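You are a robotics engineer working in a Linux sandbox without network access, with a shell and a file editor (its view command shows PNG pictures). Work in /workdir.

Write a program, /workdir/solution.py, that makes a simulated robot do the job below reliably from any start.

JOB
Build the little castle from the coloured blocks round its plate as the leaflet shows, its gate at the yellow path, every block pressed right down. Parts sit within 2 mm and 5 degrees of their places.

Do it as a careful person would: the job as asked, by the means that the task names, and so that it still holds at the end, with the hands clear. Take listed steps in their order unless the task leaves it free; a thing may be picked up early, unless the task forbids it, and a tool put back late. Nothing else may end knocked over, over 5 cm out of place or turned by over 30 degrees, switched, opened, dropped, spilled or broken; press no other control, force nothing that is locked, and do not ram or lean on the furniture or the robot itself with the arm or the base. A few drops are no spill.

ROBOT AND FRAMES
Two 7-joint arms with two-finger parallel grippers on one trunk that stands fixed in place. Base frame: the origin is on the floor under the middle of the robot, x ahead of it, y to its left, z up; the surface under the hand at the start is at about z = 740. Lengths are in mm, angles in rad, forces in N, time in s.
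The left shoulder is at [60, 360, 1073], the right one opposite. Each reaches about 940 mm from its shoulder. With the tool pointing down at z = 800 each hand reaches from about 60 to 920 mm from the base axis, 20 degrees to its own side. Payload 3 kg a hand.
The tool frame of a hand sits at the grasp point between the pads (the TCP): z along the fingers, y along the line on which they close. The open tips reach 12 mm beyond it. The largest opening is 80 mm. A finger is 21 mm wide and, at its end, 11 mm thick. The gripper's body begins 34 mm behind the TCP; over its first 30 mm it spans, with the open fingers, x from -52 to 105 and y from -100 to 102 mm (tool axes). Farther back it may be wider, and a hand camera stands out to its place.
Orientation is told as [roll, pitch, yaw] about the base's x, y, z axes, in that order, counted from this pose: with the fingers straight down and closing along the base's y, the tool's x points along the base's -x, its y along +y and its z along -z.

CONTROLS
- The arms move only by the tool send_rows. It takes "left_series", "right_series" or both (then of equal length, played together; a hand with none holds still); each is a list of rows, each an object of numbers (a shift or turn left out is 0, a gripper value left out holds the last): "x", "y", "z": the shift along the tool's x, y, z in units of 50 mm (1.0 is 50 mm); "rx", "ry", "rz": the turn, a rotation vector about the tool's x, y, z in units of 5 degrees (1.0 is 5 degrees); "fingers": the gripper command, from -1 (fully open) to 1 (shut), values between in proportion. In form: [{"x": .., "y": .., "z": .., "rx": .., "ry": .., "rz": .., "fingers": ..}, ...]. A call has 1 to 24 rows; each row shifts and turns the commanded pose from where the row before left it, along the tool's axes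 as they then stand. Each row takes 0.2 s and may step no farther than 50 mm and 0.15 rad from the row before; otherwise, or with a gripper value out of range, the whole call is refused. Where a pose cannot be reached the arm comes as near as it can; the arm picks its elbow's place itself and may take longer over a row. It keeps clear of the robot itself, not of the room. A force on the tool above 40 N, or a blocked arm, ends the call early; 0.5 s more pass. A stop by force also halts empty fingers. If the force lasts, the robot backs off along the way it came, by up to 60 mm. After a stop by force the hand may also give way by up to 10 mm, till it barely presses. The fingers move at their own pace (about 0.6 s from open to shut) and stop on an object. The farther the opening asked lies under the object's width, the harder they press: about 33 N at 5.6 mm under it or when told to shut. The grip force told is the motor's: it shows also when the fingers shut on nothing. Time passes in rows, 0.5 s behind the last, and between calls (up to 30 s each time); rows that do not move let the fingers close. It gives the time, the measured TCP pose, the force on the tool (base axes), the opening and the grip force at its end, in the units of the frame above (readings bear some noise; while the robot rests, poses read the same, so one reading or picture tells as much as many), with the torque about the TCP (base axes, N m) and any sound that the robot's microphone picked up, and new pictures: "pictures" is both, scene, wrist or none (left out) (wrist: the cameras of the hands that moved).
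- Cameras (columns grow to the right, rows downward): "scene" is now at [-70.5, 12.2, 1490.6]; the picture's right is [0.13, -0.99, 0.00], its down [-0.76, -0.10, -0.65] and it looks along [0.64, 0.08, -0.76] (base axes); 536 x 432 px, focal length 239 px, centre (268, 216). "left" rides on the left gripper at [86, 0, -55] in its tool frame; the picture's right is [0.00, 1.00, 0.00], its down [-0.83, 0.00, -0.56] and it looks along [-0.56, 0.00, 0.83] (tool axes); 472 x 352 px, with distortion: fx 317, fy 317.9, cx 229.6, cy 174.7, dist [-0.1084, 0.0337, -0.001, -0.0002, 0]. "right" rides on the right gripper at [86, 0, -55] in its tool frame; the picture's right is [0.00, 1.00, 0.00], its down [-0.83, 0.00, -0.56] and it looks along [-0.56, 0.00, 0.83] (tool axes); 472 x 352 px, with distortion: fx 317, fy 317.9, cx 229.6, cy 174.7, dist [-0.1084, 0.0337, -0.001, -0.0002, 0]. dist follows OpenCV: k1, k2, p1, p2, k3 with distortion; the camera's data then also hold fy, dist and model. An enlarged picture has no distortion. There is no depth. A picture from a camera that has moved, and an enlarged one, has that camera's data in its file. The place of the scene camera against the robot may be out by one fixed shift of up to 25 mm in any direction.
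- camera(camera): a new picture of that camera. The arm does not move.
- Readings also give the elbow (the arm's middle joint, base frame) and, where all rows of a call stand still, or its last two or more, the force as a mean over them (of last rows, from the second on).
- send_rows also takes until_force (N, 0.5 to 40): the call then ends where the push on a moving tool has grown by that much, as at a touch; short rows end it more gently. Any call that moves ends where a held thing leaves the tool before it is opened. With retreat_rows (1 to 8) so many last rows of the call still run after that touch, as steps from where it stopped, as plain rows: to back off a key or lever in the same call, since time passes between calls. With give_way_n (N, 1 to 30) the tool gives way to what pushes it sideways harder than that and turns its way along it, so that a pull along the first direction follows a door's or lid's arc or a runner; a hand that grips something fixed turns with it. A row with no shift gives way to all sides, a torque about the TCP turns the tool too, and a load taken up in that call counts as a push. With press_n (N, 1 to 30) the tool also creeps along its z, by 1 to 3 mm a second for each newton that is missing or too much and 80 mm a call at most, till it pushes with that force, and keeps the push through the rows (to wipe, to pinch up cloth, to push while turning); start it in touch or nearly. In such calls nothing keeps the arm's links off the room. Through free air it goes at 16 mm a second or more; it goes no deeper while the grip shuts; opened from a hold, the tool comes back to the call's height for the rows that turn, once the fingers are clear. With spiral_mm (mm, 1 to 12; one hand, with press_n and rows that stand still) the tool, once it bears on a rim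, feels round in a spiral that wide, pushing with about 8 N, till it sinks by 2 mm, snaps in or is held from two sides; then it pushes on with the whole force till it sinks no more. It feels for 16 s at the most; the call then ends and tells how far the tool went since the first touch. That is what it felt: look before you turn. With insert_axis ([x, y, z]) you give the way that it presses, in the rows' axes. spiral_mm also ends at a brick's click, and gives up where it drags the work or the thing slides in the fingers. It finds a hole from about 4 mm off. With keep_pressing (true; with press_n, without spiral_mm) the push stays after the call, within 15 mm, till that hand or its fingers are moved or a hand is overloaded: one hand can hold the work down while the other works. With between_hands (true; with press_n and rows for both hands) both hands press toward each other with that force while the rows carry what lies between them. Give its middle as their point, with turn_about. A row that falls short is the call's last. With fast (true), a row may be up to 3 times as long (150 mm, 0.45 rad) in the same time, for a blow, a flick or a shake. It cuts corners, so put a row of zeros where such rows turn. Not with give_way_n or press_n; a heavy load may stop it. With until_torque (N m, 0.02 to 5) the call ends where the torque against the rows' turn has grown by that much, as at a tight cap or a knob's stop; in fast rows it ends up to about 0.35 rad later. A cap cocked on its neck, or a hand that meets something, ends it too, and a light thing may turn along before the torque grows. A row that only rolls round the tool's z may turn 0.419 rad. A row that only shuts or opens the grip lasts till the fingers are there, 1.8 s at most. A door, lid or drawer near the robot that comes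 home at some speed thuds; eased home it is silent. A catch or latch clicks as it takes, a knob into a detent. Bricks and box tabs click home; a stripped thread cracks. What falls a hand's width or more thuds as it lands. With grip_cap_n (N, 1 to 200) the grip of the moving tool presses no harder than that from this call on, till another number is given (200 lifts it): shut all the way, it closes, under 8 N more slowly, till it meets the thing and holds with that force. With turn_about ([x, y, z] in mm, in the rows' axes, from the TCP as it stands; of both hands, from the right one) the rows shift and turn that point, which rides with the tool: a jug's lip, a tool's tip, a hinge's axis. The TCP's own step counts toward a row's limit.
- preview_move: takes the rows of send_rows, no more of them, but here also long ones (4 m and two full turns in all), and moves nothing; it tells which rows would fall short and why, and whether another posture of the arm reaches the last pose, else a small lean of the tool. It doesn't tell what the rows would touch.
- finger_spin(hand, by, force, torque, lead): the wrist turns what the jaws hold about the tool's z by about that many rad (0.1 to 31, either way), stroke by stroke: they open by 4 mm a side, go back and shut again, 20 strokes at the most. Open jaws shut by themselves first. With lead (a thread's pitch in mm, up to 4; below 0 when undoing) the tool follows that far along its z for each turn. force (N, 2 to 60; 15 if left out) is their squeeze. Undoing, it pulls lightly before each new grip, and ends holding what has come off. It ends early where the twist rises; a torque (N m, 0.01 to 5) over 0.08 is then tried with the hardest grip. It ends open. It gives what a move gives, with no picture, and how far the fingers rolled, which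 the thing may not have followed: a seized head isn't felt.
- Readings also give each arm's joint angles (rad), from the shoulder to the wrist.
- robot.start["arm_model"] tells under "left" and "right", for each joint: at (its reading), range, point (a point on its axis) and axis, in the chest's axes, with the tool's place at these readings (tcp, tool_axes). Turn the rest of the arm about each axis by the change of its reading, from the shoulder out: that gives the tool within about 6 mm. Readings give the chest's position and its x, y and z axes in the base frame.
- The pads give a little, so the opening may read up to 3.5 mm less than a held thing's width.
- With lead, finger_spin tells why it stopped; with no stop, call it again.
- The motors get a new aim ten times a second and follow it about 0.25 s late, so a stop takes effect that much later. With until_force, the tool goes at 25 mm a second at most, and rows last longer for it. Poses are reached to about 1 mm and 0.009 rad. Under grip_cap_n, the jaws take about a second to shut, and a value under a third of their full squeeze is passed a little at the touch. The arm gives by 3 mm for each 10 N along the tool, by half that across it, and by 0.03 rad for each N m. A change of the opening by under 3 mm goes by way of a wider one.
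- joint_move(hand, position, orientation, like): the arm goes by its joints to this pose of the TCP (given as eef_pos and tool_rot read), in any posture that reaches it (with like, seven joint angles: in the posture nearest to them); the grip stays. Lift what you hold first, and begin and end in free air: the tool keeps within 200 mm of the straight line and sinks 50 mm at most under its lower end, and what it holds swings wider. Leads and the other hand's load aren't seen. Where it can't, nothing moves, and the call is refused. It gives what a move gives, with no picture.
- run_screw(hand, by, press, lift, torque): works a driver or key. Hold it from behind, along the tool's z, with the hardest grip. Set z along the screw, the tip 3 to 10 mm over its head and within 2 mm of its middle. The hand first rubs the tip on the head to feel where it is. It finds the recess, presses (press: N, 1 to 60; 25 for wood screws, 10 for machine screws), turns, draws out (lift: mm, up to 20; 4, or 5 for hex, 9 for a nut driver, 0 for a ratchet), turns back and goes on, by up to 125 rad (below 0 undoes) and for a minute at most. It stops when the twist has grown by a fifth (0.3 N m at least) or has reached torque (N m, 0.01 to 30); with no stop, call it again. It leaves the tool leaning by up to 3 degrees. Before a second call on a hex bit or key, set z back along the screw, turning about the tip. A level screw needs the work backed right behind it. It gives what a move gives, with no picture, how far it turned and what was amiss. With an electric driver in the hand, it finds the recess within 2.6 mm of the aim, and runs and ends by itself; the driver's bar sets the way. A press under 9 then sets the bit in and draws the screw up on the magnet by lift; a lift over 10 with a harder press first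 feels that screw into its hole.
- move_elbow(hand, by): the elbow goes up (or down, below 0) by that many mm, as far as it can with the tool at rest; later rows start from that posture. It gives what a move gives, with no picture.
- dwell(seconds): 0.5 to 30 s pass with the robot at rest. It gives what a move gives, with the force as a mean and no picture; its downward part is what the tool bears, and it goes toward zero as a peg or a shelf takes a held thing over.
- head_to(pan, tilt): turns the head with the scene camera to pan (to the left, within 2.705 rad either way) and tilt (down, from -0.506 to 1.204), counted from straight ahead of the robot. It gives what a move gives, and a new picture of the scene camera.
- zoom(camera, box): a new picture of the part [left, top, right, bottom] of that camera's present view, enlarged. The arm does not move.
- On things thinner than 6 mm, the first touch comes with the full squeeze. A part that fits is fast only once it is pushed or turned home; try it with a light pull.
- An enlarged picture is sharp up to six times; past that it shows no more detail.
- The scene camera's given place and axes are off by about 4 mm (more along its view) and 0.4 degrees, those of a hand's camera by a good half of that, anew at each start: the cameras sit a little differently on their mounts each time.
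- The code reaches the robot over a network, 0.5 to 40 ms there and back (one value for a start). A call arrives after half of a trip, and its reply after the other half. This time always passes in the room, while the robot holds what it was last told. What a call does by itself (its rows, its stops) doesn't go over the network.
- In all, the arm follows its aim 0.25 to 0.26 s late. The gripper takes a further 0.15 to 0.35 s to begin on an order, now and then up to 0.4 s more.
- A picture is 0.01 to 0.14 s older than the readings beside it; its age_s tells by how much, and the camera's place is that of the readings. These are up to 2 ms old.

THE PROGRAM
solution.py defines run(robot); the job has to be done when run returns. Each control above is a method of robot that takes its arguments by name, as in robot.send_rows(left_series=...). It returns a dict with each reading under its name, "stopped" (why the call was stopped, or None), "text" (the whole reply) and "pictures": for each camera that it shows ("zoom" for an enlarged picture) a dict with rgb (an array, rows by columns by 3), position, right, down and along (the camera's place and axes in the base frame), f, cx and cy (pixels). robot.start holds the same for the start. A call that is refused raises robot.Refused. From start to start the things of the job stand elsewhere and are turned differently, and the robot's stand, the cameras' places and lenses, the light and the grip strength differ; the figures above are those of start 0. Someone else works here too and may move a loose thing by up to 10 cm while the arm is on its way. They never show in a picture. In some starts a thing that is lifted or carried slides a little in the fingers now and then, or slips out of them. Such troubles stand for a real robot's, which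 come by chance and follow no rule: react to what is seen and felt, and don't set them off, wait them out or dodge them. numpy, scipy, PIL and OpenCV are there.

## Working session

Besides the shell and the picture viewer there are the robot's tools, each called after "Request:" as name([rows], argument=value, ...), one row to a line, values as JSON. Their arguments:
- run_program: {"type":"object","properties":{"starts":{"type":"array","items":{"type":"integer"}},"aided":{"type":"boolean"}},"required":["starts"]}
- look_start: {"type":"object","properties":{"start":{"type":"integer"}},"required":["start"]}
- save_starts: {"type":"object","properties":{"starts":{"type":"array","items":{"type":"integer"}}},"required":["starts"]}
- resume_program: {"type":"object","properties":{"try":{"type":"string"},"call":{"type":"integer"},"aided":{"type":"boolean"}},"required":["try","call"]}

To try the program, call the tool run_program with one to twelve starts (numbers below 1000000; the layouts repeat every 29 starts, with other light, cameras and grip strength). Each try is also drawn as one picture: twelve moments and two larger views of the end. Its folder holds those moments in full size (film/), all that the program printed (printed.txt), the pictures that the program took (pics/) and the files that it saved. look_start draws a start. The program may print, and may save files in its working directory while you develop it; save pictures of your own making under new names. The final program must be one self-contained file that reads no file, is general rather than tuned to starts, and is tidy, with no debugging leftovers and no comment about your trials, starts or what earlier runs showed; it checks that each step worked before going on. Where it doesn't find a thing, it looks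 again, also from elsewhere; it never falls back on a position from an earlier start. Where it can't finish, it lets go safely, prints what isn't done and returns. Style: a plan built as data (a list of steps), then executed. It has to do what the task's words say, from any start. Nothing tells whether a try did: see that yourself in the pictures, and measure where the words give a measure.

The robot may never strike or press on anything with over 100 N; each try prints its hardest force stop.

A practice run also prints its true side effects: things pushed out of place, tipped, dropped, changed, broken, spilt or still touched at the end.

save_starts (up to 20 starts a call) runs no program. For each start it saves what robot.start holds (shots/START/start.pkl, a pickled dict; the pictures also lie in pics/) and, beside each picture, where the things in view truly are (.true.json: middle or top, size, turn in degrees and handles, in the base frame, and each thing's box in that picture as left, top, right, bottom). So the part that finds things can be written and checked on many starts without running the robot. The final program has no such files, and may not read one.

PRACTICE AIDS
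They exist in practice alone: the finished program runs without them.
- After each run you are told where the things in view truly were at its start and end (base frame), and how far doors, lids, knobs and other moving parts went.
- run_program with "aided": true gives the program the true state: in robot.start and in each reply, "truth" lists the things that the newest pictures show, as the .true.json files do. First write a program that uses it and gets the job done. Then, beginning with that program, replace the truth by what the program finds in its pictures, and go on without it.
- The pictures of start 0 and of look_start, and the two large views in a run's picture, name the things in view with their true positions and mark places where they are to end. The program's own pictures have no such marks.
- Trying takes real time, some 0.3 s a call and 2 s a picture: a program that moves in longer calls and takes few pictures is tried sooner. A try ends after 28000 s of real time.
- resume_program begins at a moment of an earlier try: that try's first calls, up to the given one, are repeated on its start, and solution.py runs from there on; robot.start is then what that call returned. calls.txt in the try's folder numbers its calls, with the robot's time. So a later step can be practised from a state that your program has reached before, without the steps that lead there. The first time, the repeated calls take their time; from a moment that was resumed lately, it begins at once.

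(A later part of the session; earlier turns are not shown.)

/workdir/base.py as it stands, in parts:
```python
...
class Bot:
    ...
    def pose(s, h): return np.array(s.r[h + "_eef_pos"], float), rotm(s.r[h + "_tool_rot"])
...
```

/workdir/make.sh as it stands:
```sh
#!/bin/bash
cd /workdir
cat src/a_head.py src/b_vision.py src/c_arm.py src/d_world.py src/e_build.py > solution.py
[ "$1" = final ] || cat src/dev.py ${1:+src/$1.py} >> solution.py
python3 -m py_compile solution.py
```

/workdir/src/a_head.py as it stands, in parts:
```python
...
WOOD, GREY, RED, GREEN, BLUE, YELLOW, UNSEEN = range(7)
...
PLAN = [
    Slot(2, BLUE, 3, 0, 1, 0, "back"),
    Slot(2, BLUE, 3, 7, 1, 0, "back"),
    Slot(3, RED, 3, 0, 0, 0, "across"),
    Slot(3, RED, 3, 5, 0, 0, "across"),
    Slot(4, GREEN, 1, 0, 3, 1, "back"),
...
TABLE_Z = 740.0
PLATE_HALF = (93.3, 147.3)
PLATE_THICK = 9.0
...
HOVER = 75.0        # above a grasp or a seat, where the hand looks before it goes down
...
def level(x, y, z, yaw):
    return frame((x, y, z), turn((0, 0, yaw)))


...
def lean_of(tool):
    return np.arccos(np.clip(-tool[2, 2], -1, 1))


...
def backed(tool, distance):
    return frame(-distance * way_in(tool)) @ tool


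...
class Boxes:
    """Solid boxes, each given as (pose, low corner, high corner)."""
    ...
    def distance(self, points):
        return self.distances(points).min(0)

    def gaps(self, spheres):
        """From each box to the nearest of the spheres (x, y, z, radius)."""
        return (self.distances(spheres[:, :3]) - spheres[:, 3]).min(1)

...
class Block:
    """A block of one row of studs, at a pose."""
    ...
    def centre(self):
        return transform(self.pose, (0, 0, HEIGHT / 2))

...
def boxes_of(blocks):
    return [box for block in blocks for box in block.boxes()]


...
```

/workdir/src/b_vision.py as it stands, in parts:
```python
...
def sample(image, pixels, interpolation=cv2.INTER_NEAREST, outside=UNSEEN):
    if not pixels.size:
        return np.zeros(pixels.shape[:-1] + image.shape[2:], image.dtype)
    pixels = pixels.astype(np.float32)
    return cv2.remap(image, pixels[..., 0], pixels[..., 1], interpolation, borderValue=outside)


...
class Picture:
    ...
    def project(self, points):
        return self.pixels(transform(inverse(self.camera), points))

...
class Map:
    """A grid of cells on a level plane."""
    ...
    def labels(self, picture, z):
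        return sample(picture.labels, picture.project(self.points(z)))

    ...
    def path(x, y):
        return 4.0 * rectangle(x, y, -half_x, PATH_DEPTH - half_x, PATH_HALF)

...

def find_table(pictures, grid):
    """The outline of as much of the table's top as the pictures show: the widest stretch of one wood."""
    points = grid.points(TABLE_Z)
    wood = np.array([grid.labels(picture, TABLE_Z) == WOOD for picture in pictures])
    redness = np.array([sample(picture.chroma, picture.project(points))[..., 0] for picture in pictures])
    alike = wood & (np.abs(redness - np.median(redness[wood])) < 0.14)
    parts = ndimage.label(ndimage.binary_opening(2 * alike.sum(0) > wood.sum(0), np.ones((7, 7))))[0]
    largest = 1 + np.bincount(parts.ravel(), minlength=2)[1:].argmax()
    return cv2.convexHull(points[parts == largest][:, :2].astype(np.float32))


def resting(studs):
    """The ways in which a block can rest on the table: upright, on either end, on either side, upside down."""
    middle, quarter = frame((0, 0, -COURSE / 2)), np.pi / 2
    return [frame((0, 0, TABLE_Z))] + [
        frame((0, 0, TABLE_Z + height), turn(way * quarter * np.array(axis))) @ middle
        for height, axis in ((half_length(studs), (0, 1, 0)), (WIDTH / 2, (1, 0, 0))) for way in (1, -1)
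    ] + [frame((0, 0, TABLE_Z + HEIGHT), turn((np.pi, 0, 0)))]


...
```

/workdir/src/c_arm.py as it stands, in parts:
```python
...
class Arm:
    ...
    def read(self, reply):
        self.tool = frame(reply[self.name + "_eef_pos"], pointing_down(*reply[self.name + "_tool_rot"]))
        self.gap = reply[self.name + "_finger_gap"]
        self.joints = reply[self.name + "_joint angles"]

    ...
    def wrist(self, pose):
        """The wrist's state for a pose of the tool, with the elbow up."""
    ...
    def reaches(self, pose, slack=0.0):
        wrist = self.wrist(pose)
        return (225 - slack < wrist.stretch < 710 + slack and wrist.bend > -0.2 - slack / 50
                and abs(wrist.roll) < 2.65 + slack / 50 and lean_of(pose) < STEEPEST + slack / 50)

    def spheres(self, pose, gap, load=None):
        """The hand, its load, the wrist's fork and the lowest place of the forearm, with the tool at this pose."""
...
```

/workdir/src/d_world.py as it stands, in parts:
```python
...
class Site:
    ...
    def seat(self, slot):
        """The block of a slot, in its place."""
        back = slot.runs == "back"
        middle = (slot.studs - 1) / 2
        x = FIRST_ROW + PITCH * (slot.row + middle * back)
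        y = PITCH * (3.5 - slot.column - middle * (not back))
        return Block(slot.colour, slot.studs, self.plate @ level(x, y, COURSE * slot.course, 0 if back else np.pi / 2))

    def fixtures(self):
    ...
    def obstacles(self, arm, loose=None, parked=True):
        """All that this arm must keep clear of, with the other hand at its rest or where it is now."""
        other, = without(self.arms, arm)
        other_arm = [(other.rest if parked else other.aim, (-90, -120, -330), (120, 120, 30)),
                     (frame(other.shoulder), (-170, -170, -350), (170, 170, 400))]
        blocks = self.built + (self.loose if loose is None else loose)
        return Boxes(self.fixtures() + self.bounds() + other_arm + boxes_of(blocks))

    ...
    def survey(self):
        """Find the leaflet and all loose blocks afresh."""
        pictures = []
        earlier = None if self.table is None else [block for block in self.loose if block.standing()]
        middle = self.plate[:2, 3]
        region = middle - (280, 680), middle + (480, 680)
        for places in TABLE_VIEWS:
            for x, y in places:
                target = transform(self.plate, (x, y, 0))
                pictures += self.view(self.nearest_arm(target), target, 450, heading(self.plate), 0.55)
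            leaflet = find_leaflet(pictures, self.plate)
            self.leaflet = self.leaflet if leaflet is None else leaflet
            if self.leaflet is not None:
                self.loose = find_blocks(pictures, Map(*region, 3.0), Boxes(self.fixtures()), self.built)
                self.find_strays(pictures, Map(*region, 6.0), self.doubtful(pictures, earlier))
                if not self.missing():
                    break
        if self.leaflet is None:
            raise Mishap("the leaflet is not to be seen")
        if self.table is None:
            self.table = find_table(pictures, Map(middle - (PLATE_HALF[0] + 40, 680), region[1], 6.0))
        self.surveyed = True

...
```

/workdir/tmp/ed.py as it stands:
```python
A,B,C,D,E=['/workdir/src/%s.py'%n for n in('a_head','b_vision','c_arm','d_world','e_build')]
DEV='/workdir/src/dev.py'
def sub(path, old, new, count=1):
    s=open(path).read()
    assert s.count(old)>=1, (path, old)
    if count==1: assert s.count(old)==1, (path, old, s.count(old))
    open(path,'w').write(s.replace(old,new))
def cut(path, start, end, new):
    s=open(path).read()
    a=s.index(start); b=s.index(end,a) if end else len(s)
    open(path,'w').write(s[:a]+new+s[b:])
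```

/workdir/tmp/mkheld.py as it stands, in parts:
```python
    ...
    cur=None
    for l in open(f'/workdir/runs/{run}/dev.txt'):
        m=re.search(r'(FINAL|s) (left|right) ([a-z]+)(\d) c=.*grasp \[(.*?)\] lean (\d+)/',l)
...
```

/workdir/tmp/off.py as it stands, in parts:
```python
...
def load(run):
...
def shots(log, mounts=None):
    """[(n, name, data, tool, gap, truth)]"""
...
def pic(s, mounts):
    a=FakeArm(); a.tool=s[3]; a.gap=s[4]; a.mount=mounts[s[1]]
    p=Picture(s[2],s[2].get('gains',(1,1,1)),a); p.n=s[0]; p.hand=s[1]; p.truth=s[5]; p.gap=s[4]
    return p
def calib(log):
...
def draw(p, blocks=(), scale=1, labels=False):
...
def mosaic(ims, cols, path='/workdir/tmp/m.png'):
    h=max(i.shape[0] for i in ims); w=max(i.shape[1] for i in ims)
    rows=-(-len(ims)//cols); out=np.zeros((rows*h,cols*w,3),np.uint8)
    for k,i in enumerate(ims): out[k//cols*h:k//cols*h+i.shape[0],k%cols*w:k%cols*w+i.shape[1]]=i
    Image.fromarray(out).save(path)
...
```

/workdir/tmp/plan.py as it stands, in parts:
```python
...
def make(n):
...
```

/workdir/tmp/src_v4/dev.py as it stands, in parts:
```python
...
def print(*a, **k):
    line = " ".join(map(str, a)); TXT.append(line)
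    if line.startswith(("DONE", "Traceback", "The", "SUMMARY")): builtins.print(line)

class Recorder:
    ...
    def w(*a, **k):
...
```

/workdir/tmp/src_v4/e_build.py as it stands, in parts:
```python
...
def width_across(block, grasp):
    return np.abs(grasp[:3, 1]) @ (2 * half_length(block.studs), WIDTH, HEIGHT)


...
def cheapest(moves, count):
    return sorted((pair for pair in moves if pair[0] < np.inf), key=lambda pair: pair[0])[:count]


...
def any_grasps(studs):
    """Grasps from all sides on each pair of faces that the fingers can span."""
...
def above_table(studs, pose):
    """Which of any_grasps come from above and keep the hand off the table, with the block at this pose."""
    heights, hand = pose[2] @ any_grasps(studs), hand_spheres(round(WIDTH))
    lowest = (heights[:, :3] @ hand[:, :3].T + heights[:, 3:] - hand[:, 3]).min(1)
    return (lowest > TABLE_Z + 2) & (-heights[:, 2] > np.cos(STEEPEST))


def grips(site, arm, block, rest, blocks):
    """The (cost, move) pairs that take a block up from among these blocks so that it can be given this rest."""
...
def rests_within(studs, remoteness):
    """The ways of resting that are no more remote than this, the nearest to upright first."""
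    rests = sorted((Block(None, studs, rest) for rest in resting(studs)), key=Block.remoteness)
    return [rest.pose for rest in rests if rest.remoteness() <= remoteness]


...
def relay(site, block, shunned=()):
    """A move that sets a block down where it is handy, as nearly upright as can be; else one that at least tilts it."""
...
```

```bash
cd /workdir && grep -n "899\.\|900\." runs/016_start17/dev.txt | cut -c1-230 | head; cat > tmp/t41.py <<'E'
from plan import *
site=make(17)
site.plate=level(588.3,-59.9,749,0); site.leaflet=level(877,-103.5,742,np.radians(-7.7))
b=site.loose[15]; print(b.centre())
site.loose=[b]
site.built=[site.seat(s) for s in PLAN[:14]]
arm=site.arms[0]
for rest in rests_within(2,0):
    ok=any_grasps(2)[above_table(2,b.pose)&above_table(2,rest)]
    print(len(ok))
    r=[g for g in ok if arm.reaches(b.pose@g)]
    r2=[g for g in r if arm.reaches(backed(b.pose@g,HOVER))]
    print(len(r),len(r2))
    ms=cheapest(grips(site,arm,b,rest,site.loose),20)
    print([(round(c),round(np.degrees(lean_of(b.pose@m.grasp))),m.opening) for c,m in ms])
    ob=site.obstacles(arm)
    for g in r2[:400:4]:
        p=b.pose@g; w=arm.wrist(p)
        print(g[:3,3],round(np.degrees(lean_of(p))),round(width_across(b,g)),round(w.stretch),round(w.bend,2),round(w.roll,2),ob.gaps(arm.spheres(p,min(width_across(b,g)+8,80))).round()[:9])
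print(relay(site,b))
E
cd tmp && python3 t41.py
```

```text
20:      yellow2 c=[899.7 267.  769. ] yaw 66.0
171:   #411 t=821.8 left 19 rows {'until_force': 22.0} -> [552.   23.7 899.1] [0.002, 0.007, -1.567] F=[0.6 0.2 0.8] gap 0.3 elbow z 1336 | stopped in row 17 (left hand): touch
196: #462 move 6.0s RELAY left yellow2 c=[899.7 267.  769. ] yaw 66.0 grasp [ 0.    9.75 35.03] lean 30 open 80 -> yellow2 c=[810.9 264.6 769. ] yaw 30.0
197:  #465 confirm yellow2 c=[900.2 266.3 769. ] yaw 65.9 moved [ 0.5 -0.7  0. ] | truth two-s d=[ 1.2 -0.7  0. ] dyaw -0.1 tilt 0
[899. 267. 769.]
312
16 16
[(122, 23, 80.0), (122, 30, 80.0), (133, 15, 80.0), (139, 23, 80.0), (140, 30, 80.0), (181, 23, 80.0), (185, 30, 80.0), (233, 38, 80.0), (239, 38, 80.0), (327, 38, 80.0)]
[  0.   -10.13  34.78] 38 65 672 -0.07 -0.05 [  5. 145. 145. 108. 209. 890. 164. 571. 468.]
[ 0.   -9.75 35.03] 30 65 682 0.16 0.06 [ 19. 158. 158. 102. 210. 892. 155. 577. 470.]
[ 0.    6.25 35.03] 30 65 696 0.22 0.12 [ 19. 155. 156.  89. 211. 887. 140. 578. 471.]
[ 0.   -1.34 35.23] 23 65 700 0.42 0.29 [ 20. 170. 170.  89. 203. 901. 139. 590. 477.]Traceback (most recent call last):
  File "/workdir/tmp/t41.py", line 20, in <module>
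    print(relay(site,b))
          ~~~~~^^^^^^^^
  File "/workdir/solution.py", line 1821, in w
    if after: after(r, time.process_time() - t0, *a, **k)
              ~~~~~^^^^^^^^^^^^^^^^^^^^^^^^^^^^^^^^^^^^^^
  File "/workdir/solution.py", line 1847, in <lambda>
    hook(None, "relay", lambda m, dt, site, b, *a: print(" #%d RELAY%s %.1fs %s" % (REC.n, " blocker" if a else "", dt, ms(m) if m else "None " + bs(b))))
                                                                                    ^^^^^
AttributeError: 'NoneType' object has no attribute 'n'
```

```bash
cd /workdir && cat > tmp/t42.py <<'E'
import sys; sys.path.insert(0,'/workdir/tmp')
from off import *
for run in sys.argv[1:]:
    log=load(run); pl,m=calib(log)
    sh=shots(log)
    ps=[pic(s,m) for s in sh[9:17]]
    middle=pl[:2,3]
    grid=Map(middle-(PLATE_HALF[0]+40,680),middle+(480,680),6.0)
    t=find_table(ps,grid)
    print(run,middle.round(),t.min((0,1))-middle,t.max((0,1))-middle,len(t),round(cv2.contourArea(t)/1e3))
    if len(sys.argv)==2:
        print(t[:,0])
        mosaic([draw(p) for p in ps],4)
E
python3 tmp/t42.py 030_start336
```

```text
030_start336 [588. -60.] [-133.3 -680. ] [478.7  40. ] 8 363
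[[1067.04 -337.88]
 [ 869.04 -103.88]
 [ 797.04  -19.88]
 [ 755.04  -19.88]
 [ 455.04 -205.88]
 [ 455.04 -739.88]
 [ 929.04 -739.88]
 [1067.04 -637.88]]
```

View /workdir/tmp/m.png

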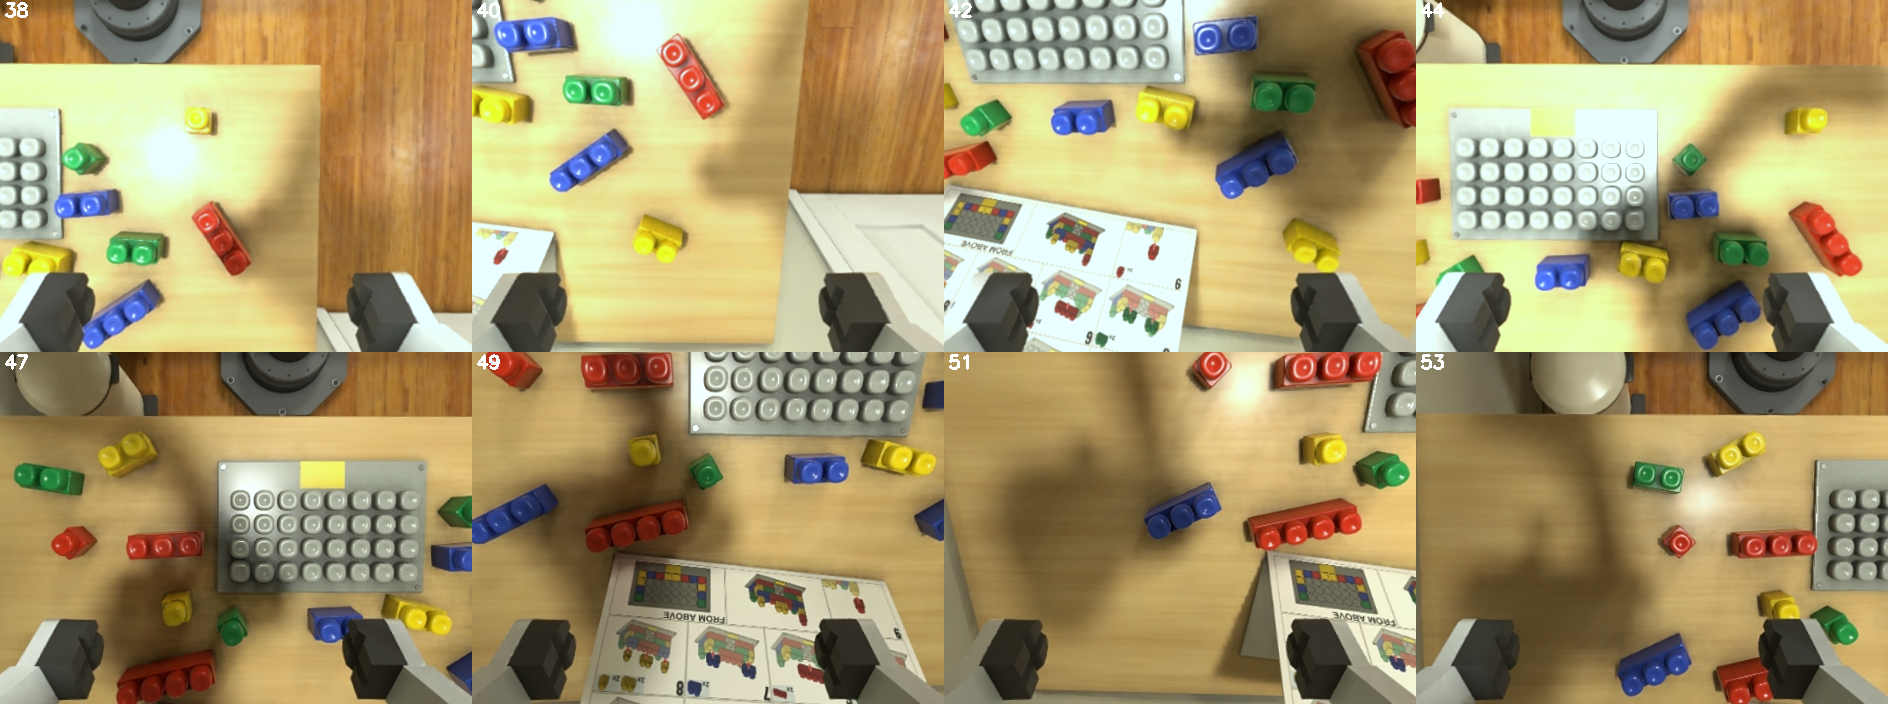

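```bash
cd /workdir && cp -r src tmp/src_v5 && python3 - <<'E'
import sys; sys.path.insert(0,'tmp')
from ed import *
cut(B,'def find_table(','def resting(','''def find_table(pictures, grid, things):
    """The outline of as much of the table's top as the pictures show: the wood that the things stand on."""
    points = grid.points(TABLE_Z)
    near = things.distance(points.reshape(-1, 3)).reshape(grid.x.shape) < 25
    wood = np.array([grid.labels(picture, TABLE_Z) == WOOD for picture in pictures])
    redness = np.array([sample(picture.chroma, picture.project(points))[..., 0] for picture in pictures])
    alike = wood & (np.abs(redness - np.median(redness[wood & near])) < 0.14)
    parts = ndimage.label(ndimage.binary_opening(2 * alike.sum(0) > wood.sum(0), np.ones((7, 7))))[0]
    return cv2.convexHull(points[near | np.isin(parts, parts[near & (parts > 0)])][:, :2].astype(np.float32))


''')
sub(D,'''            self.table = find_table(pictures, Map(middle - (PLATE_HALF[0] + 40, 680), region[1], 6.0))''','''            things = Boxes(self.fixtures()[1:2] + boxes_of(self.loose))
            self.table = find_table(pictures, Map(middle - (PLATE_HALF[0] + 40, 680), region[1], 6.0), things)''')
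E
./make.sh; cat > tmp/t42.py <<'E'
import sys; sys.path.insert(0,'/workdir/tmp')
from off import *
import re
for run in sys.argv[1:]:
  try:
    run=run.split('/')[-1]
    log=load(run); pl,m=calib(log)
    sh=shots(log)
    ps=[pic(s,m) for s in sh[9:17]]
    middle=pl[:2,3]
    txt=open(f'/workdir/runs/{run}/dev.txt').read().split('survey')[1].split('\n #')[0]
    bl=[Block(RED,int(k),level(float(x),float(y),740,np.radians(float(w)))) for k,x,y,w in re.findall(r'^\s+[a-z]+(\d) c=\[\s*(\S+)\s+(\S+)\s+\S+\s*\] yaw (\S+)',txt,re.M)]
    things=Boxes([(pl, (-PLATE_HALF[0], -PLATE_HALF[1], -PLATE_THICK), (*PLATE_HALF, 0))]+boxes_of(bl))
    grid=Map(middle-(PLATE_HALF[0]+40,680),middle+(480,680),6.0)
    t=find_table(ps,grid,things)
    print(run,len(bl),middle.round(),(t.min((0,1))-middle).round(),(t.max((0,1))-middle).round(),len(t),round(cv2.contourArea(t)/1e3),flush=True)
  except Exception as e: print(run,'ERR',repr(e))
E
python3 tmp/t42.py runs/030_* runs/021_* 2>&1
```

```text
030_start106 17 [ 588. -110.] [-133. -680.] [479. 514.] 5 724
030_start295 17 [ 438. -160.] [-133. -680.] [479. 514.] 6 719
030_start304 17 [ 538. -110.] [-133. -680.] [479. 520.] 6 725
030_start333 17 [ 538. -110.] [-133. -680.] [479. 514.] 5 723
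030_start336 17 [588. -60.] [-133. -680.] [479. 520.] 9 708
030_start380 17 [ 488. -160.] [-133. -680.] [479. 520.] 8 722
030_start414 17 [ 488. -160.] [-133. -680.] [479. 520.] 8 722
030_start422 17 [538. -60.] [-133. -680.] [479. 520.] 7 725
030_start447 17 [588. -60.] [-133. -680.] [479. 514.] 5 724
030_start479 ERR TypeError("'NoneType' object is not subscriptable")
030_start500 17 [ 488. -160.] [-133. -680.] [479. 520.] 8 721
030_start96 17 [ 538. -110.] [-133. -680.] [479. 520.] 6 725
021_start100 17 [ 488. -110.] [-133. -680.] [479. 514.] 5 721
021_start101 17 [ 538. -110.] [-133. -680.] [479. 514.] 5 722
021_start102 17 [588. -10.] [-133. -680.] [479. 520.] 7 726
021_start103 17 [538. -60.] [-133. -680.] [479. 514.] 5 723
021_start106 ERR TypeError("'NoneType' object is not subscriptable")
021_start88 17 [488. -10.] [-133. -680.] [479. 514.] 5 722
021_start91 17 [588. -60.] [-133. -680.] [479. 520.] 6 726
021_start93 17 [488. -10.] [-133. -680.] [479. 514.] 5 721
021_start94 17 [ 488. -160.] [-133. -680.] [479. 520.] 8 722
021_start96 17 [ 538. -110.] [-133. -680.] [479. 520.] 6 725
021_start97 17 [ 588. -110.] [-133. -680.] [479. 514.] 5 724
021_start99 17 [588. -60.] [-133. -680.] [479. 514.] 5 722
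```

```bash
cd /workdir && grep -n "Slot(step=5" runs/030_start447/dev.txt; sed -n '/Slot(step=5, colour=3, studs=2, column=1/,$p' runs/030_start447/dev.txt | head -60 | cut -c1-260; echo; for r in runs/030_* runs/021_* runs/020_*; do echo -n "$(grep -c joint_move $r/dev.txt) "; done
```

```text
121:== #270 t=556 Slot(step=5, colour=3, studs=2, column=1, row=0, course=1, runs='across')
143:== #362 t=738 Slot(step=5, colour=3, studs=2, column=5, row=0, course=1, runs='across')
== #270 t=556 Slot(step=5, colour=3, studs=2, column=1, row=0, course=1, runs='across')
 #272 move 1.7s FINAL left green2 c=[753.8  92.5 769. ] yaw 79.9 grasp [16.  0. 36.] lean 0/0 open 56 -> green2 c=[551.2   6.4 818. ] yaw -90.0
  #274 confirm green2 c=[752.7  92.8 769. ] yaw 79.3 moved [-1.   0.3  0. ] fill 1.00 spill 0.00 | truth two-s d=[-0.3 -0.2  0. ] dyaw -0.7 tilt 0
   #277 t=571.6 left 10 rows {'until_force': 6} -> [756.5 109.  776.6] [-0.003, -0.002, 1.389] F=[-0.8  0.3 -0.1] gap 55.9 elbow z 1174 | 
   #285 joint_move left -> [0.819, -0.131, -0.147, 2.222, -0.024, 1.051, -0.942] stopped (left hand): the held thing left the tool; the commanded pose is now the measured one
  !! #285 press_on: stopped (left hand): the held thing left the tool; the commanded pose is now the measured one
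Step 5, green 2-stud block: stopped (left hand): the held thing left the tool; the commanded pose is now the measured one.
   #296 joint_move left -> [-0.419, -0.876, -0.01, 2.815, -0.012, 1.199, -0.422] None
   #304 spot green 1.2s None
   #336 spot green 6.2s None
#336 survey 35.9s: 8 loose, leaflet [915.01 -53.68 742.  ] yaw 1.6
      TRUE ODD {'name': 'two-stud castle block', 'centre': [-117.0, 345.0, 16.0], 'size': [66.0, 33.0, 58.0], 'yaw': 2.0, 'tilt': 90, 'foot_top_z': [0.0, 33.0]}
 #337 move 1.1s FINAL right green2 c=[ 569.2 -431.1  769. ] yaw 156.8 grasp [ 0.  0. 36.] lean 0/0 open 56 -> green2 c=[551.2   6.4 818. ] yaw -90.0
  #339 confirm green2 c=[ 568.6 -430.5  769. ] yaw 156.5 moved [-0.5  0.6  0. ] fill 1.00 spill 0.00 | truth two-s d=[-0.4  0.5  0. ] dyaw -0.5 tilt 0
   #342 t=701.9 right 10 rows {'until_force': 6} -> [ 567.8 -430.5  775.2] [-0.002, -0.003, -0.405] F=[0.6 0.5 0.6] gap 56.6 elbow z 1309 | 
  #348 load True shift [1.08 0.   7.63] pitch -0.3 | truth two-s d=[ 0.2 -1.5 -0.2] dyaw -0.2 tilt 1
   #350 t=716.7 right 8 rows {'until_force': 6} -> [551.4   3.3 855.8] [0.0, 0.005, 1.569] F=[ 0.2 -0.3  0.9] gap 31.6 elbow z 1281 | 
   #353 t=722.1 right 23 rows {'until_force': 16.0} -> [550.6   6.2 833.8] [0.003, 0.007, 1.571] F=[-1.7 -4.5  2.1] gap 31.6 elbow z 1270 | stopped in row 15 (right hand): touch
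  #353 release green2 c=[550.6   5.8 820. ] yaw -90.0
   #357 t=729.9 right 19 rows {'until_force': 22.0} -> [551.7  23.6 859. ] [-0.002, 0.005, 1.571] F=[-0.3  0.5  0.2] gap 0.0 elbow z 1277 | stopped in row 16 (right hand): touch
   #360 t=735.9 right 19 rows {'until_force': 22.0} -> [551.5 -10.1 859.1] [-0.002, -0.004, 1.571] F=[ 0.  -1.1  0.9] gap 0.0 elbow z 1291 | stopped in row 16 (right hand): touch
  #362 tamp [-0.   0.1]
== #362 t=738 Slot(step=5, colour=3, studs=2, column=5, row=0, course=1, runs='across')
 #362 move 0.0s FINAL None
Step 5, green 2-stud block: no such block is to be seen.
   #365 joint_move right -> [-0.428, -0.874, -0.003, 2.815, -0.002, 1.201, -0.431] None
   #382 spot green 2.0s None
   #414 spot green 6.4s None
#414 survey 38.0s: 7 loose, leaflet [915.05 -54.03 742.  ] yaw 1.6
      TRUE ODD {'name': 'two-stud castle block', 'centre': [-117.0, 345.0, 16.0], 'size': [66.0, 33.0, 58.0], 'yaw': 2.0, 'tilt': 90, 'foot_top_z': [0.0, 33.0]}
 #414 move 0.0s FINAL None
Step 5, green 2-stud block: no such block is to be seen.
   #416 joint_move right -> [-0.428, -0.874, -0.005, 2.815, -0.002, 1.199, -0.429] None
   #433 spot green 2.2s None
   #465 spot green 6.0s None
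#465 survey 37.4s: 7 loose, leaflet [915.39 -53.62 742.  ] yaw 1.6
      TRUE ODD {'name': 'two-stud castle block', 'centre': [-117.0, 345.0, 16.0], 'size': [66.0, 33.0, 58.0], 'yaw': 2.0, 'tilt': 90, 'foot_top_z': [0.0, 33.0]}
 #465 move 0.0s FINAL None
Step 5, green 2-stud block: no such block is to be seen.
   #467 joint_move right -> [-0.429, -0.871, -0.003, 2.812, 0.0, 1.203, -0.431] None
   #484 spot green 2.2s None
   #516 spot green 6.0s None
#516 survey 37.0s: 7 loose, leaflet [915.26 -53.95 742.  ] yaw 1.6
      TRUE ODD {'name': 'two-stud castle block', 'centre': [-117.0, 345.0, 16.0], 'size': [66.0, 33.0, 58.0], 'yaw': 2.0, 'tilt': 90, 'foot_top_z': [0.0, 33.0]}
 #516 move 0.0s FINAL None
Step 5, green 2-stud block: no such block is to be seen.
   #518 joint_move right -> [-0.436, -0.876, 0.003, 2.817, 0.002, 1.199, -0.431] None
   #535 spot green 2.1s None
   #567 spot green 6.4s None
#567 survey 37.1s: 7 loose, leaflet [915.1  -53.95 742.  ] yaw 1.6
      TRUE ODD {'name': 'two-stud castle block', 'centre': [-117.0, 345.0, 16.0], 'size': [66.0, 33.0, 58.0], 'yaw': 2.0, 'tilt': 90, 'foot_top_z': [0.0, 33.0]}
 #567 move 0.0s FINAL None
Step 5, green 2-stud block: no such block is to be seen.
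   #569 joint_move right -> [-0.435, -0.878, 0.003, 2.819, 0.002, 1.199, -0.431] None
   #586 spot green 2.4s None
   #618 spot green 6.2s None
#618 survey 36.7s: 7 loose, leaflet [914.75 -53.68 742.  ] yaw 1.7
      TRUE ODD {'name': 'two-stud castle block', 'centre': [-117.0, 345.0, 16.0], 'size': [66.0, 33.0, 58.0], 'yaw': 2.0, 'tilt': 90, 'foot_top_z': [0.0, 33.0]}
 #618 move 0.0s FINAL None
Step 5, green 2-stud block: no such block is to be seen.

13 11 13 13 18 9 8 12 20 2 16 10 10 10 15 12 2 13 11 11 10 19 12 11 13 11 10 43 63 64 
```

```bash
cd /workdir && cat > tmp/t43.py <<'E'
import pickle,sys,numpy as np
log=pickle.load(open(f'/workdir/runs/{sys.argv[1]}/log.pkl','rb'))
h=sys.argv[4]
for n in range(int(sys.argv[2]),int(sys.argv[3])):
    name,kw,r=log[n]
    if isinstance(r,str) or h+'_eef_pos' not in r: print(n,name); continue
    print(n,name,len(kw.get(h+'_series',[])),'t',r['t'],r[h+'_eef_pos'],r[h+'_tool_rot'],r[h+'_joint angles'],r[h+'_elbow'],r[h+'_finger_gap'], {k:v for k,v in kw.items() if not k.endswith('series')} if name!='send_rows' else '')
E
python3 tmp/t43.py 030_start447 268 288 left; python3 - <<'E'
import pickle
log=pickle.load(open('/workdir/runs/030_start447/log.pkl','rb'))
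print(log[285][2]['text'])
print(log[0][2]['arm_model']['left'])
E
```

```text
268 send_rows 0 t 553.8 [320.0, 480.4, 1070.2] [0.001, -0.005, 0.0] [-0.414, -0.878, -0.017, 2.817, -0.014, 1.197, -0.419] [-116.7, 284.2, 1336.9] 80.1 
269 send_rows 0 t 554.7 [320.2, 480.4, 1070.1] [0.001, -0.003, 0.0] [-0.414, -0.878, -0.017, 2.817, -0.014, 1.197, -0.419] [-116.7, 284.2, 1336.9] 80.1 
270 send_rows 0 t 555.6 [320.1, 480.4, 1070.1] [0.001, -0.003, 0.0] [-0.414, -0.878, -0.017, 2.819, -0.014, 1.197, -0.419] [-116.7, 284.2, 1336.9] 80.1 
271 send_rows 0 t 561.5 [320.1, 480.4, 1070.1] [0.001, -0.003, 0.0] [-0.414, -0.878, -0.017, 2.819, -0.014, 1.197, -0.419] [-116.7, 284.2, 1336.9] 80.1 
272 preview_move
273 send_rows 21 t 567.1 [757.0, 108.7, 852.1] [-0.002, -0.002, 1.391] [0.101, 0.892, 0.34, 1.332, -0.323, 0.97, 1.895] [350.9, 303.0, 1209.9] 55.9 
274 camera
275 send_rows 2 t 568.2 [756.9, 109.4, 827.4] [-0.003, -0.002, 1.389] [0.11, 0.93, 0.325, 1.328, -0.328, 0.932, 1.897] [353.4, 301.6, 1198.1] 55.9 
276 send_rows 2 t 569.1 [755.7, 108.3, 827.3] [-0.003, -0.002, 1.389] [0.11, 0.929, 0.325, 1.332, -0.328, 0.93, 1.899] [354.2, 303.0, 1199.4] 55.9 
277 send_rows 10 t 571.6 [756.5, 109.0, 776.6] [-0.003, -0.002, 1.389] [0.131, 1.023, 0.297, 1.295, -0.335, 0.869, 1.899] [364.2, 295.1, 1173.9] 55.9 
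278 send_rows 1 t 573.2 [755.3, 108.6, 776.8] [-0.004, -0.002, 1.382] [0.131, 1.018, 0.297, 1.302, -0.337, 0.867, 1.894] [365.4, 294.9, 1169.3] 31.5 
279 send_rows 4 t 574.5 [755.5, 108.8, 851.2] [-0.004, -0.002, 1.382] [0.099, 0.888, 0.342, 1.34, -0.325, 0.963, 1.892] [350.6, 303.2, 1213.4] 31.5 
280 send_rows 4 t 576.5 [755.1, 109.9, 922.4] [-0.004, -0.002, 1.382] [0.093, 0.784, 0.354, 1.333, -0.284, 1.072, 1.869] [333.7, 307.3, 1241.3] 31.5 
281 send_rows 24 t 581.8 [589.0, 12.7, 921.5] [0.002, 0.002, -1.024] [-0.197, 0.625, 0.876, 1.855, -0.59, 0.944, -0.075] [295.5, 340.6, 1301.3] 31.5 
282 send_rows 9 t 584.1 [552.2, -8.5, 921.0] [0.005, 0.0, -1.569] [-0.258, 0.644, 1.0, 1.927, -0.677, 0.948, -0.497] [297.4, 350.4, 1300.2] 31.5 
283 send_rows 2 t 585.0 [552.2, -9.0, 900.6] [0.005, 0.002, -1.569] [-0.23, 0.674, 0.962, 1.929, -0.707, 0.916, -0.48] [303.6, 347.9, 1291.0] 31.5 
284 send_rows 8 t 587.3 [443.7, 72.6, 1070.3] [0.005, 0.002, -1.569] [-1.302, 0.471, 2.047, 2.278, -0.466, 1.136, -0.565] [158.3, 442.6, 1370.8] 31.5 
285 joint_move 0 t 591.5 [454.8, 49.6, 1070.1] [0.0, 0.002, -1.628] [0.819, -0.131, -0.147, 2.222, -0.024, 1.051, -0.942] [95.5, 339.1, 1397.9] 0.0 {'hand': 'left', 'position': [443.5263387001369, 71.36953119383276, 1070.0], 'orientation': [0, 0, -1.5716499762999754], 'like': [0.6451439675007338, -0.6, 0.0, 2.6, 0.0, 1.1, -0.9265060087992416]}
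286 send_rows 24 t 597.0 [612.5, 325.3, 1108.8] [-0.009, 0.545, -0.017] [0.408, 0.408, -0.452, 1.417, 0.152, 1.901, -0.065] [250.3, 315.5, 1334.4] 79.9 
287 send_rows 1 t 597.7 [613.5, 326.1, 1108.7] [0.002, 0.545, -0.003] [0.408, 0.412, -0.454, 1.412, 0.15, 1.902, -0.056] [252.0, 314.4, 1332.2] 79.9 
t: 591.5
left_eef_pos: [454.8, 49.6, 1070.1]
left_tool_rot: [0.0, 0.002, -1.628]
left_force: [-0.6, 0.4, 0.1]
left_ft_torque: [-0.06, -0.05, 0.01]
left_finger_gap: 0.0
left_finger_force: 28.1
left_joint angles: [0.819, -0.131, -0.147, 2.222, -0.024, 1.051, -0.942]
left_elbow: [95.5, 339.1, 1397.9]
right_eef_pos: [320.1, -479.4, 1070.0]
right_tool_rot: [-0.004, 0.002, 0.0]
right_force: [-0.6, 0.7, -0.4]
right_ft_torque: [-0.09, -0.03, -0.01]
right_finger_gap: 79.5
right_finger_force: 0.0
right_joint angles: [-0.433, -0.873, 0.002, 2.815, -0.002, 1.199, -0.431]
right_elbow: [-113.8, -279.5, 1337.9]
chest position: [-0.1, 0.6, 1072.9]
chest axes: [[1.0, 0.0002, 0.0002], [-0.0002, 1.0, -0.0005], [-0.0002, 0.0005, 1.0]]
head pan, tilt: [-0.002, 0.869]
heard: thud, thud, thud
stopped (left hand): the held thing left the tool; the commanded pose is now the measured one
{'at': [0.23335, -0.17453, 0.11624, 2.50053, 0.0288, 0.81489, 0.32725], 'range': [[-2.86234, 2.86234], [-1.72788, 1.72788], [-2.86234, 2.86234], [0.10472, 3.03687], [-2.86234, 2.86234], [-0.57596, 3.12414], [-3.64774, 2.07694]], 'point': [[60.0, 360.0, 0.0], [60.0, 360.0, 0.0], [6.6, 372.7, 311.2], [82.9, 344.7, 325.4], [400.1, 234.1, 121.9], [400.1, 234.1, 121.9], [483.3, 205.6, 14.9]], 'axis': [[0.0, 0.0, -1.0], [0.2312, 0.9729, 0.0], [0.169, -0.0402, -0.9848], [0.3408, 0.9399, 0.0202], [-0.6885, 0.2349, 0.6862], [0.3223, 0.9467, -0.0008], [0.0005, 0.0006, 1.0]], 'slides': [False, False, False, False, False, False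, False], 'tcp': [483.3, 205.6, -85.1], 'tool_axes': [[-1.0, 0.0008, 0.0005], [0.0008, 1.0, -0.0006], [-0.0005, -0.0006, -1.0]]}
```

```bash
cd /workdir && cat > tmp/t44.py <<'E'
import pickle,sys,glob,numpy as np
# all joint_moves: loaded?, joint change, duration
for d in sorted(glob.glob('/workdir/runs/0[23]*')):
    try: log=pickle.load(open(d+'/log.pkl','rb'))
    except: continue
    last=log[0][2]; out=[]; tw=[]
    for n,(name,kw,r) in enumerate(log):
        if isinstance(r,str): continue
        if name=='joint_move':
            h=kw['hand']
            loaded=20<last[h+'_finger_gap']<70 and last[h+'_finger_force']>10
            dq=np.array(r[h+'_joint angles'])-last[h+'_joint angles']
            if loaded: out.append((n,h[0],np.abs(dq).max().round(1),round(r['t']-last['t'],1),last[h+'_joint angles'][2], 'LOST' if r['stopped'] else ''))
        if name=='send_rows' and r['stopped'] and 'left the tool' in r['stopped']: out.append((n,'lost in rows'))
        if 'left_eef_pos' in r and name!='preview_move': last=r
    print(d.split('/')[-1],out)
E
python3 tmp/t44.py
```

```text
020_start58 []
020_start61 []
020_start66 []
020_start68 []
020_start69 [(620, 'lost in rows'), (675, 'lost in rows')]
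020_start76 []
021_start100 []
021_start101 []
021_start102 [(145, 'lost in rows'), (296, 'lost in rows'), (339, 'r', np.float64(2.4), 4.7, -2.018, '')]
021_start103 []
021_start106 []
021_start88 []
021_start91 []
021_start93 []
021_start94 []
021_start96 []
021_start97 []
021_start99 [(288, 'l', np.float64(2.3), 4.5, 2.032, '')]
030_start106 [(490, 'lost in rows'), (547, 'r', np.float64(0.9), 2.1, 1.049, '')]
030_start295 [(164, 'r', np.float64(0.6), 1.7, 0.834, ''), (346, 'r', np.float64(1.0), 2.4, 0.789, ''), (553, 'r', np.float64(0.7), 1.8, 0.925, '')]
030_start304 []
030_start333 [(352, 'lost in rows'), (407, 'r', np.float64(1.6), 3.3, 1.112, '')]
030_start336 []
030_start380 [(466, 'r', np.float64(0.6), 1.7, 0.897, '')]
030_start414 []
030_start422 [(289, 'lost in rows')]
030_start447 [(285, 'l', np.float64(2.2), 4.2, 2.047, 'LOST')]
030_start479 []
030_start500 [(166, 'lost in rows'), (435, 'lost in rows'), (596, 'r', np.float64(0.7), 1.9, 0.864, '')]
030_start96 []
```

```bash
cd /workdir && grep -l move_elbow -r tmp/*.py tmp/src_v* src base.py runs/*/calls.txt 2>/dev/null | head; grep -n -B3 -A8 move_elbow -r tmp/src_v3/*.py | head -60; cat src/probe.py
```

```text
def rescue(site): return None

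def _run(robot):
    site = Site(robot)
    slots = [Slot(1, c, 1, 0, 0, k, "across") for k, c in enumerate((GREEN, GREEN, YELLOW, YELLOW))]
    for slot in slots:
        if not fill(site, slot): return
    arm = site.arms[0]
    site.park(site.arms[1:])
    top = transform(site.built[-1].pose, (0, 0, HEIGHT))
    R = pointing_down(0, 0, heading(site.plate))
    site.travel(arm, frame(top + (0, 0, 40), R), 40)
    for sy in (0, -30, -50, 50, -70, -87, 87, -102):
        row = []
        for sign in (-1, 1):
            xs = (82, 76, 70, 64, 59, 54, 49, 44, 39, 34) if sign < 0 else (125, 110, 95, 82, 70, 64, 59, 54, 49, 44, 39, 34)
            if sign > 0 and abs(sy) > 60: xs = xs[3:]
            for sx in xs:
                sx *= sign
                at = lambda z: frame(top - R @ np.array([sx, sy, z]), R)
                if np.linalg.norm(arm.aim[:2, 3] - at(0)[:2, 3]) > 25:
                    arm.move(frame((arm.aim[0, 3], arm.aim[1, 3], top[2] + 25), R)); arm.move(at(25))
                arm.move(at(-26))
                hit = arm.feel(DOWN, [(60, 2.5)], 2.5)
                p = transform(inverse(arm.tool), top)
                row.append("%.0f:%s" % (p[0], "%.0f" % p[2] if hit else "-"))
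                arm.move(at(-26))
                if hit and p[2] > -37: break
        print("SUMMARY y", sy, " ".join(row))
    arm.move(lifted(arm.aim, 100))
```

```bash
cd /workdir && sed -n 280,288p runs/030_start447/calls.txt | cut -c1-160; cat > solution.py <<'E'
def run(robot):
    def show(r):
        print(r["t"], r["left_eef_pos"], r["left_tool_rot"], r["left_joint angles"], r["left_elbow"], r["left_finger_gap"], r["stopped"])
        print("   ", [l for l in r["text"].split("\n") if not l.startswith(("t:", "left_", "right_", "chest", "head"))])
    show(robot.start)
    show(robot.move_elbow(hand="left", by=150))
    show(robot.move_elbow(hand="left", by=150))
    show(robot.send_rows(left_series=[{"z": -0.5}]))
    show(robot.move_elbow(hand="left", by=150))
    show(robot.send_rows(left_series=[{"z": -0.5}] * 6))
    show(robot.move_elbow(hand="left", by=150))
    show(robot.move_elbow(hand="right", by=150))
E
```

```text
280 576.5 s send_rows
281 581.8 s send_rows
282 584.1 s send_rows
283 585.0 s send_rows
284 587.3 s send_rows
285 591.5 s joint_move
286 597.0 s send_rows
287 597.7 s send_rows
288 597.7 s camera
```

Request:
resume_program(try="030_start447", call=283, aided=true)

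```text
start 447: the program ran to its end; ended at 593 s after 7 calls; force stops 0; side effects: castle block is still touched; picture: runs/031_start447/film.png
truly, at the start (base frame, mm): three-stud castle block middle [728.0, 214.0, 769.0], turned -85.0 degrees; three-stud castle block middle [779.0, -473.0, 769.0], turned -116.0 degrees; three-stud castle block middle [623.0, -268.0, 769.0], turned -104.0 degrees; three-stud castle block middle [623.0, 357.0, 769.0], turned 13.0 degrees; two-stud castle block middle [519.0, -328.0, 769.0], turned -39.0 degrees; two-stud castle block middle [699.0, 88.0, 769.0], turned -89.0 degrees; one-stud castle block middle [516.0, 207.0, 769.0], turned -66.0 degrees; one-stud castle block middle [773.0, -101.0, 769.0], turned -70.0 degrees; two-stud castle block middle [753.0, 93.0, 769.0], turned -100.0 degrees; two-stud castle block middle [569.0, -431.0, 769.0], turned -23.0 degrees; four-stud castle block middle [836.0, -264.0, 769.0], turned -70.0 degrees; two-stud castle block middle [585.0, 217.0, 769.0], turned -80.0 degrees; two-stud castle block middle [708.0, -57.0, 769.0], turned -71.0 degrees; one-stud castle block middle [690.0, -274.0, 769.0], turned -95.0 degrees; one-stud castle block middle [659.0, 287.0, 769.0], turned 5.0 degrees; two-stud castle block middle [859.0, 231.0, 769.0], turned 20.0 degrees
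truly, at the end (base frame, mm): three-stud castle block middle [616.0, 56.0, 778.0], turned 0.0 degrees; three-stud castle block middle [617.0, -175.0, 778.0], turned -180.0 degrees; three-stud castle block middle [551.0, -142.0, 778.0], turned -90.0 degrees; three-stud castle block middle [550.0, 23.0, 778.0], turned 90.0 degrees; two-stud castle block middle [567.0, -175.0, 818.0], turned 0.0 degrees; two-stud castle block middle [567.0, 56.0, 818.0], turned -180.0 degrees; one-stud castle block middle [649.0, 56.0, 818.0], turned -90.0 degrees; one-stud castle block middle [650.0, -175.0, 818.0], turned -90.0 degrees; two-stud castle block middle [553.0, 7.0, 1069.0], turned 89.0 degrees; two-stud castle block middle [569.0, -431.0, 769.0], turned -23.0 degrees; four-stud castle block middle [836.0, -264.0, 769.0], turned -70.0 degrees; two-stud castle block middle [585.0, 217.0, 769.0], turned -80.0 degrees; two-stud castle block middle [708.0, -57.0, 769.0], turned -71.0 degrees; one-stud castle block middle [690.0, -274.0, 769.0], turned -96.0 degrees; one-stud castle block middle [659.0, 287.0, 769.0], turned 5.0 degrees; two-stud castle block middle [859.0, 231.0, 769.0], turned 20.0 degrees
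585.5 [552.3, -9.1, 899.1] [-0.005, 0.004, -1.571] [-0.237, 0.689, 0.974, 1.92, -0.714, 0.932, -0.478] [306.3, 347.6, 1286.3] 31.9 None
    ["left joints allow a turn about the tool's z of: [3.316, -2.793]"]
587.0 [552.0, -9.3, 899.6] [-0.003, 0.004, -1.57] [0.239, 0.457, 0.428, 1.957, -0.262, 0.787, -0.754] [250.8, 280.6, 1323.8] 31.9 None
    ['left hand out of reach, approached as far as the arm can: row 1']
587.8 [552.0, -9.1, 899.2] [-0.005, 0.004, -1.57] [0.237, 0.459, 0.429, 1.957, -0.264, 0.787, -0.754] [250.8, 280.6, 1323.8] 31.9 None
    ['left hand out of reach, approached as far as the arm can: row 1']
588.5 [551.9, -8.6, 924.1] [-0.007, 0.003, -1.569] [0.225, 0.414, 0.445, 1.95, -0.236, 0.836, -0.771] [245.0, 282.0, 1332.2] 31.9 None
    ["left joints allow a turn about the tool's z of: [3.316, -3.142]"]
589.3 [552.3, -8.9, 925.0] [-0.005, 0.003, -1.569] [0.225, 0.415, 0.445, 1.946, -0.236, 0.838, -0.771] [245.0, 282.0, 1332.2] 31.9 None
    ['left hand out of reach, approached as far as the arm can: row 1']
591.0 [552.5, -9.0, 1073.8] [-0.005, 0.003, -1.569] [0.192, 0.23, 0.492, 1.792, -0.119, 1.155, -0.848] [194.2, 293.8, 1361.9] 31.9 None
    ["left joints allow a turn about the tool's z of: [2.793, -2.967]"]
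591.8 [552.5, -9.2, 1074.0] [-0.005, 0.003, -1.569] [0.192, 0.23, 0.492, 1.791, -0.119, 1.155, -0.848] [194.2, 293.8, 1361.9] 31.9 None
    ['left hand out of reach, approached as far as the arm can: row 1']
592.6 [552.5, -9.2, 1074.0] [-0.005, 0.003, -1.569] [0.192, 0.23, 0.492, 1.791, -0.119, 1.155, -0.848] [194.2, 293.8, 1361.9] 31.9 None
    ['right hand out of reach, approached as far as the arm can: row 1']
```

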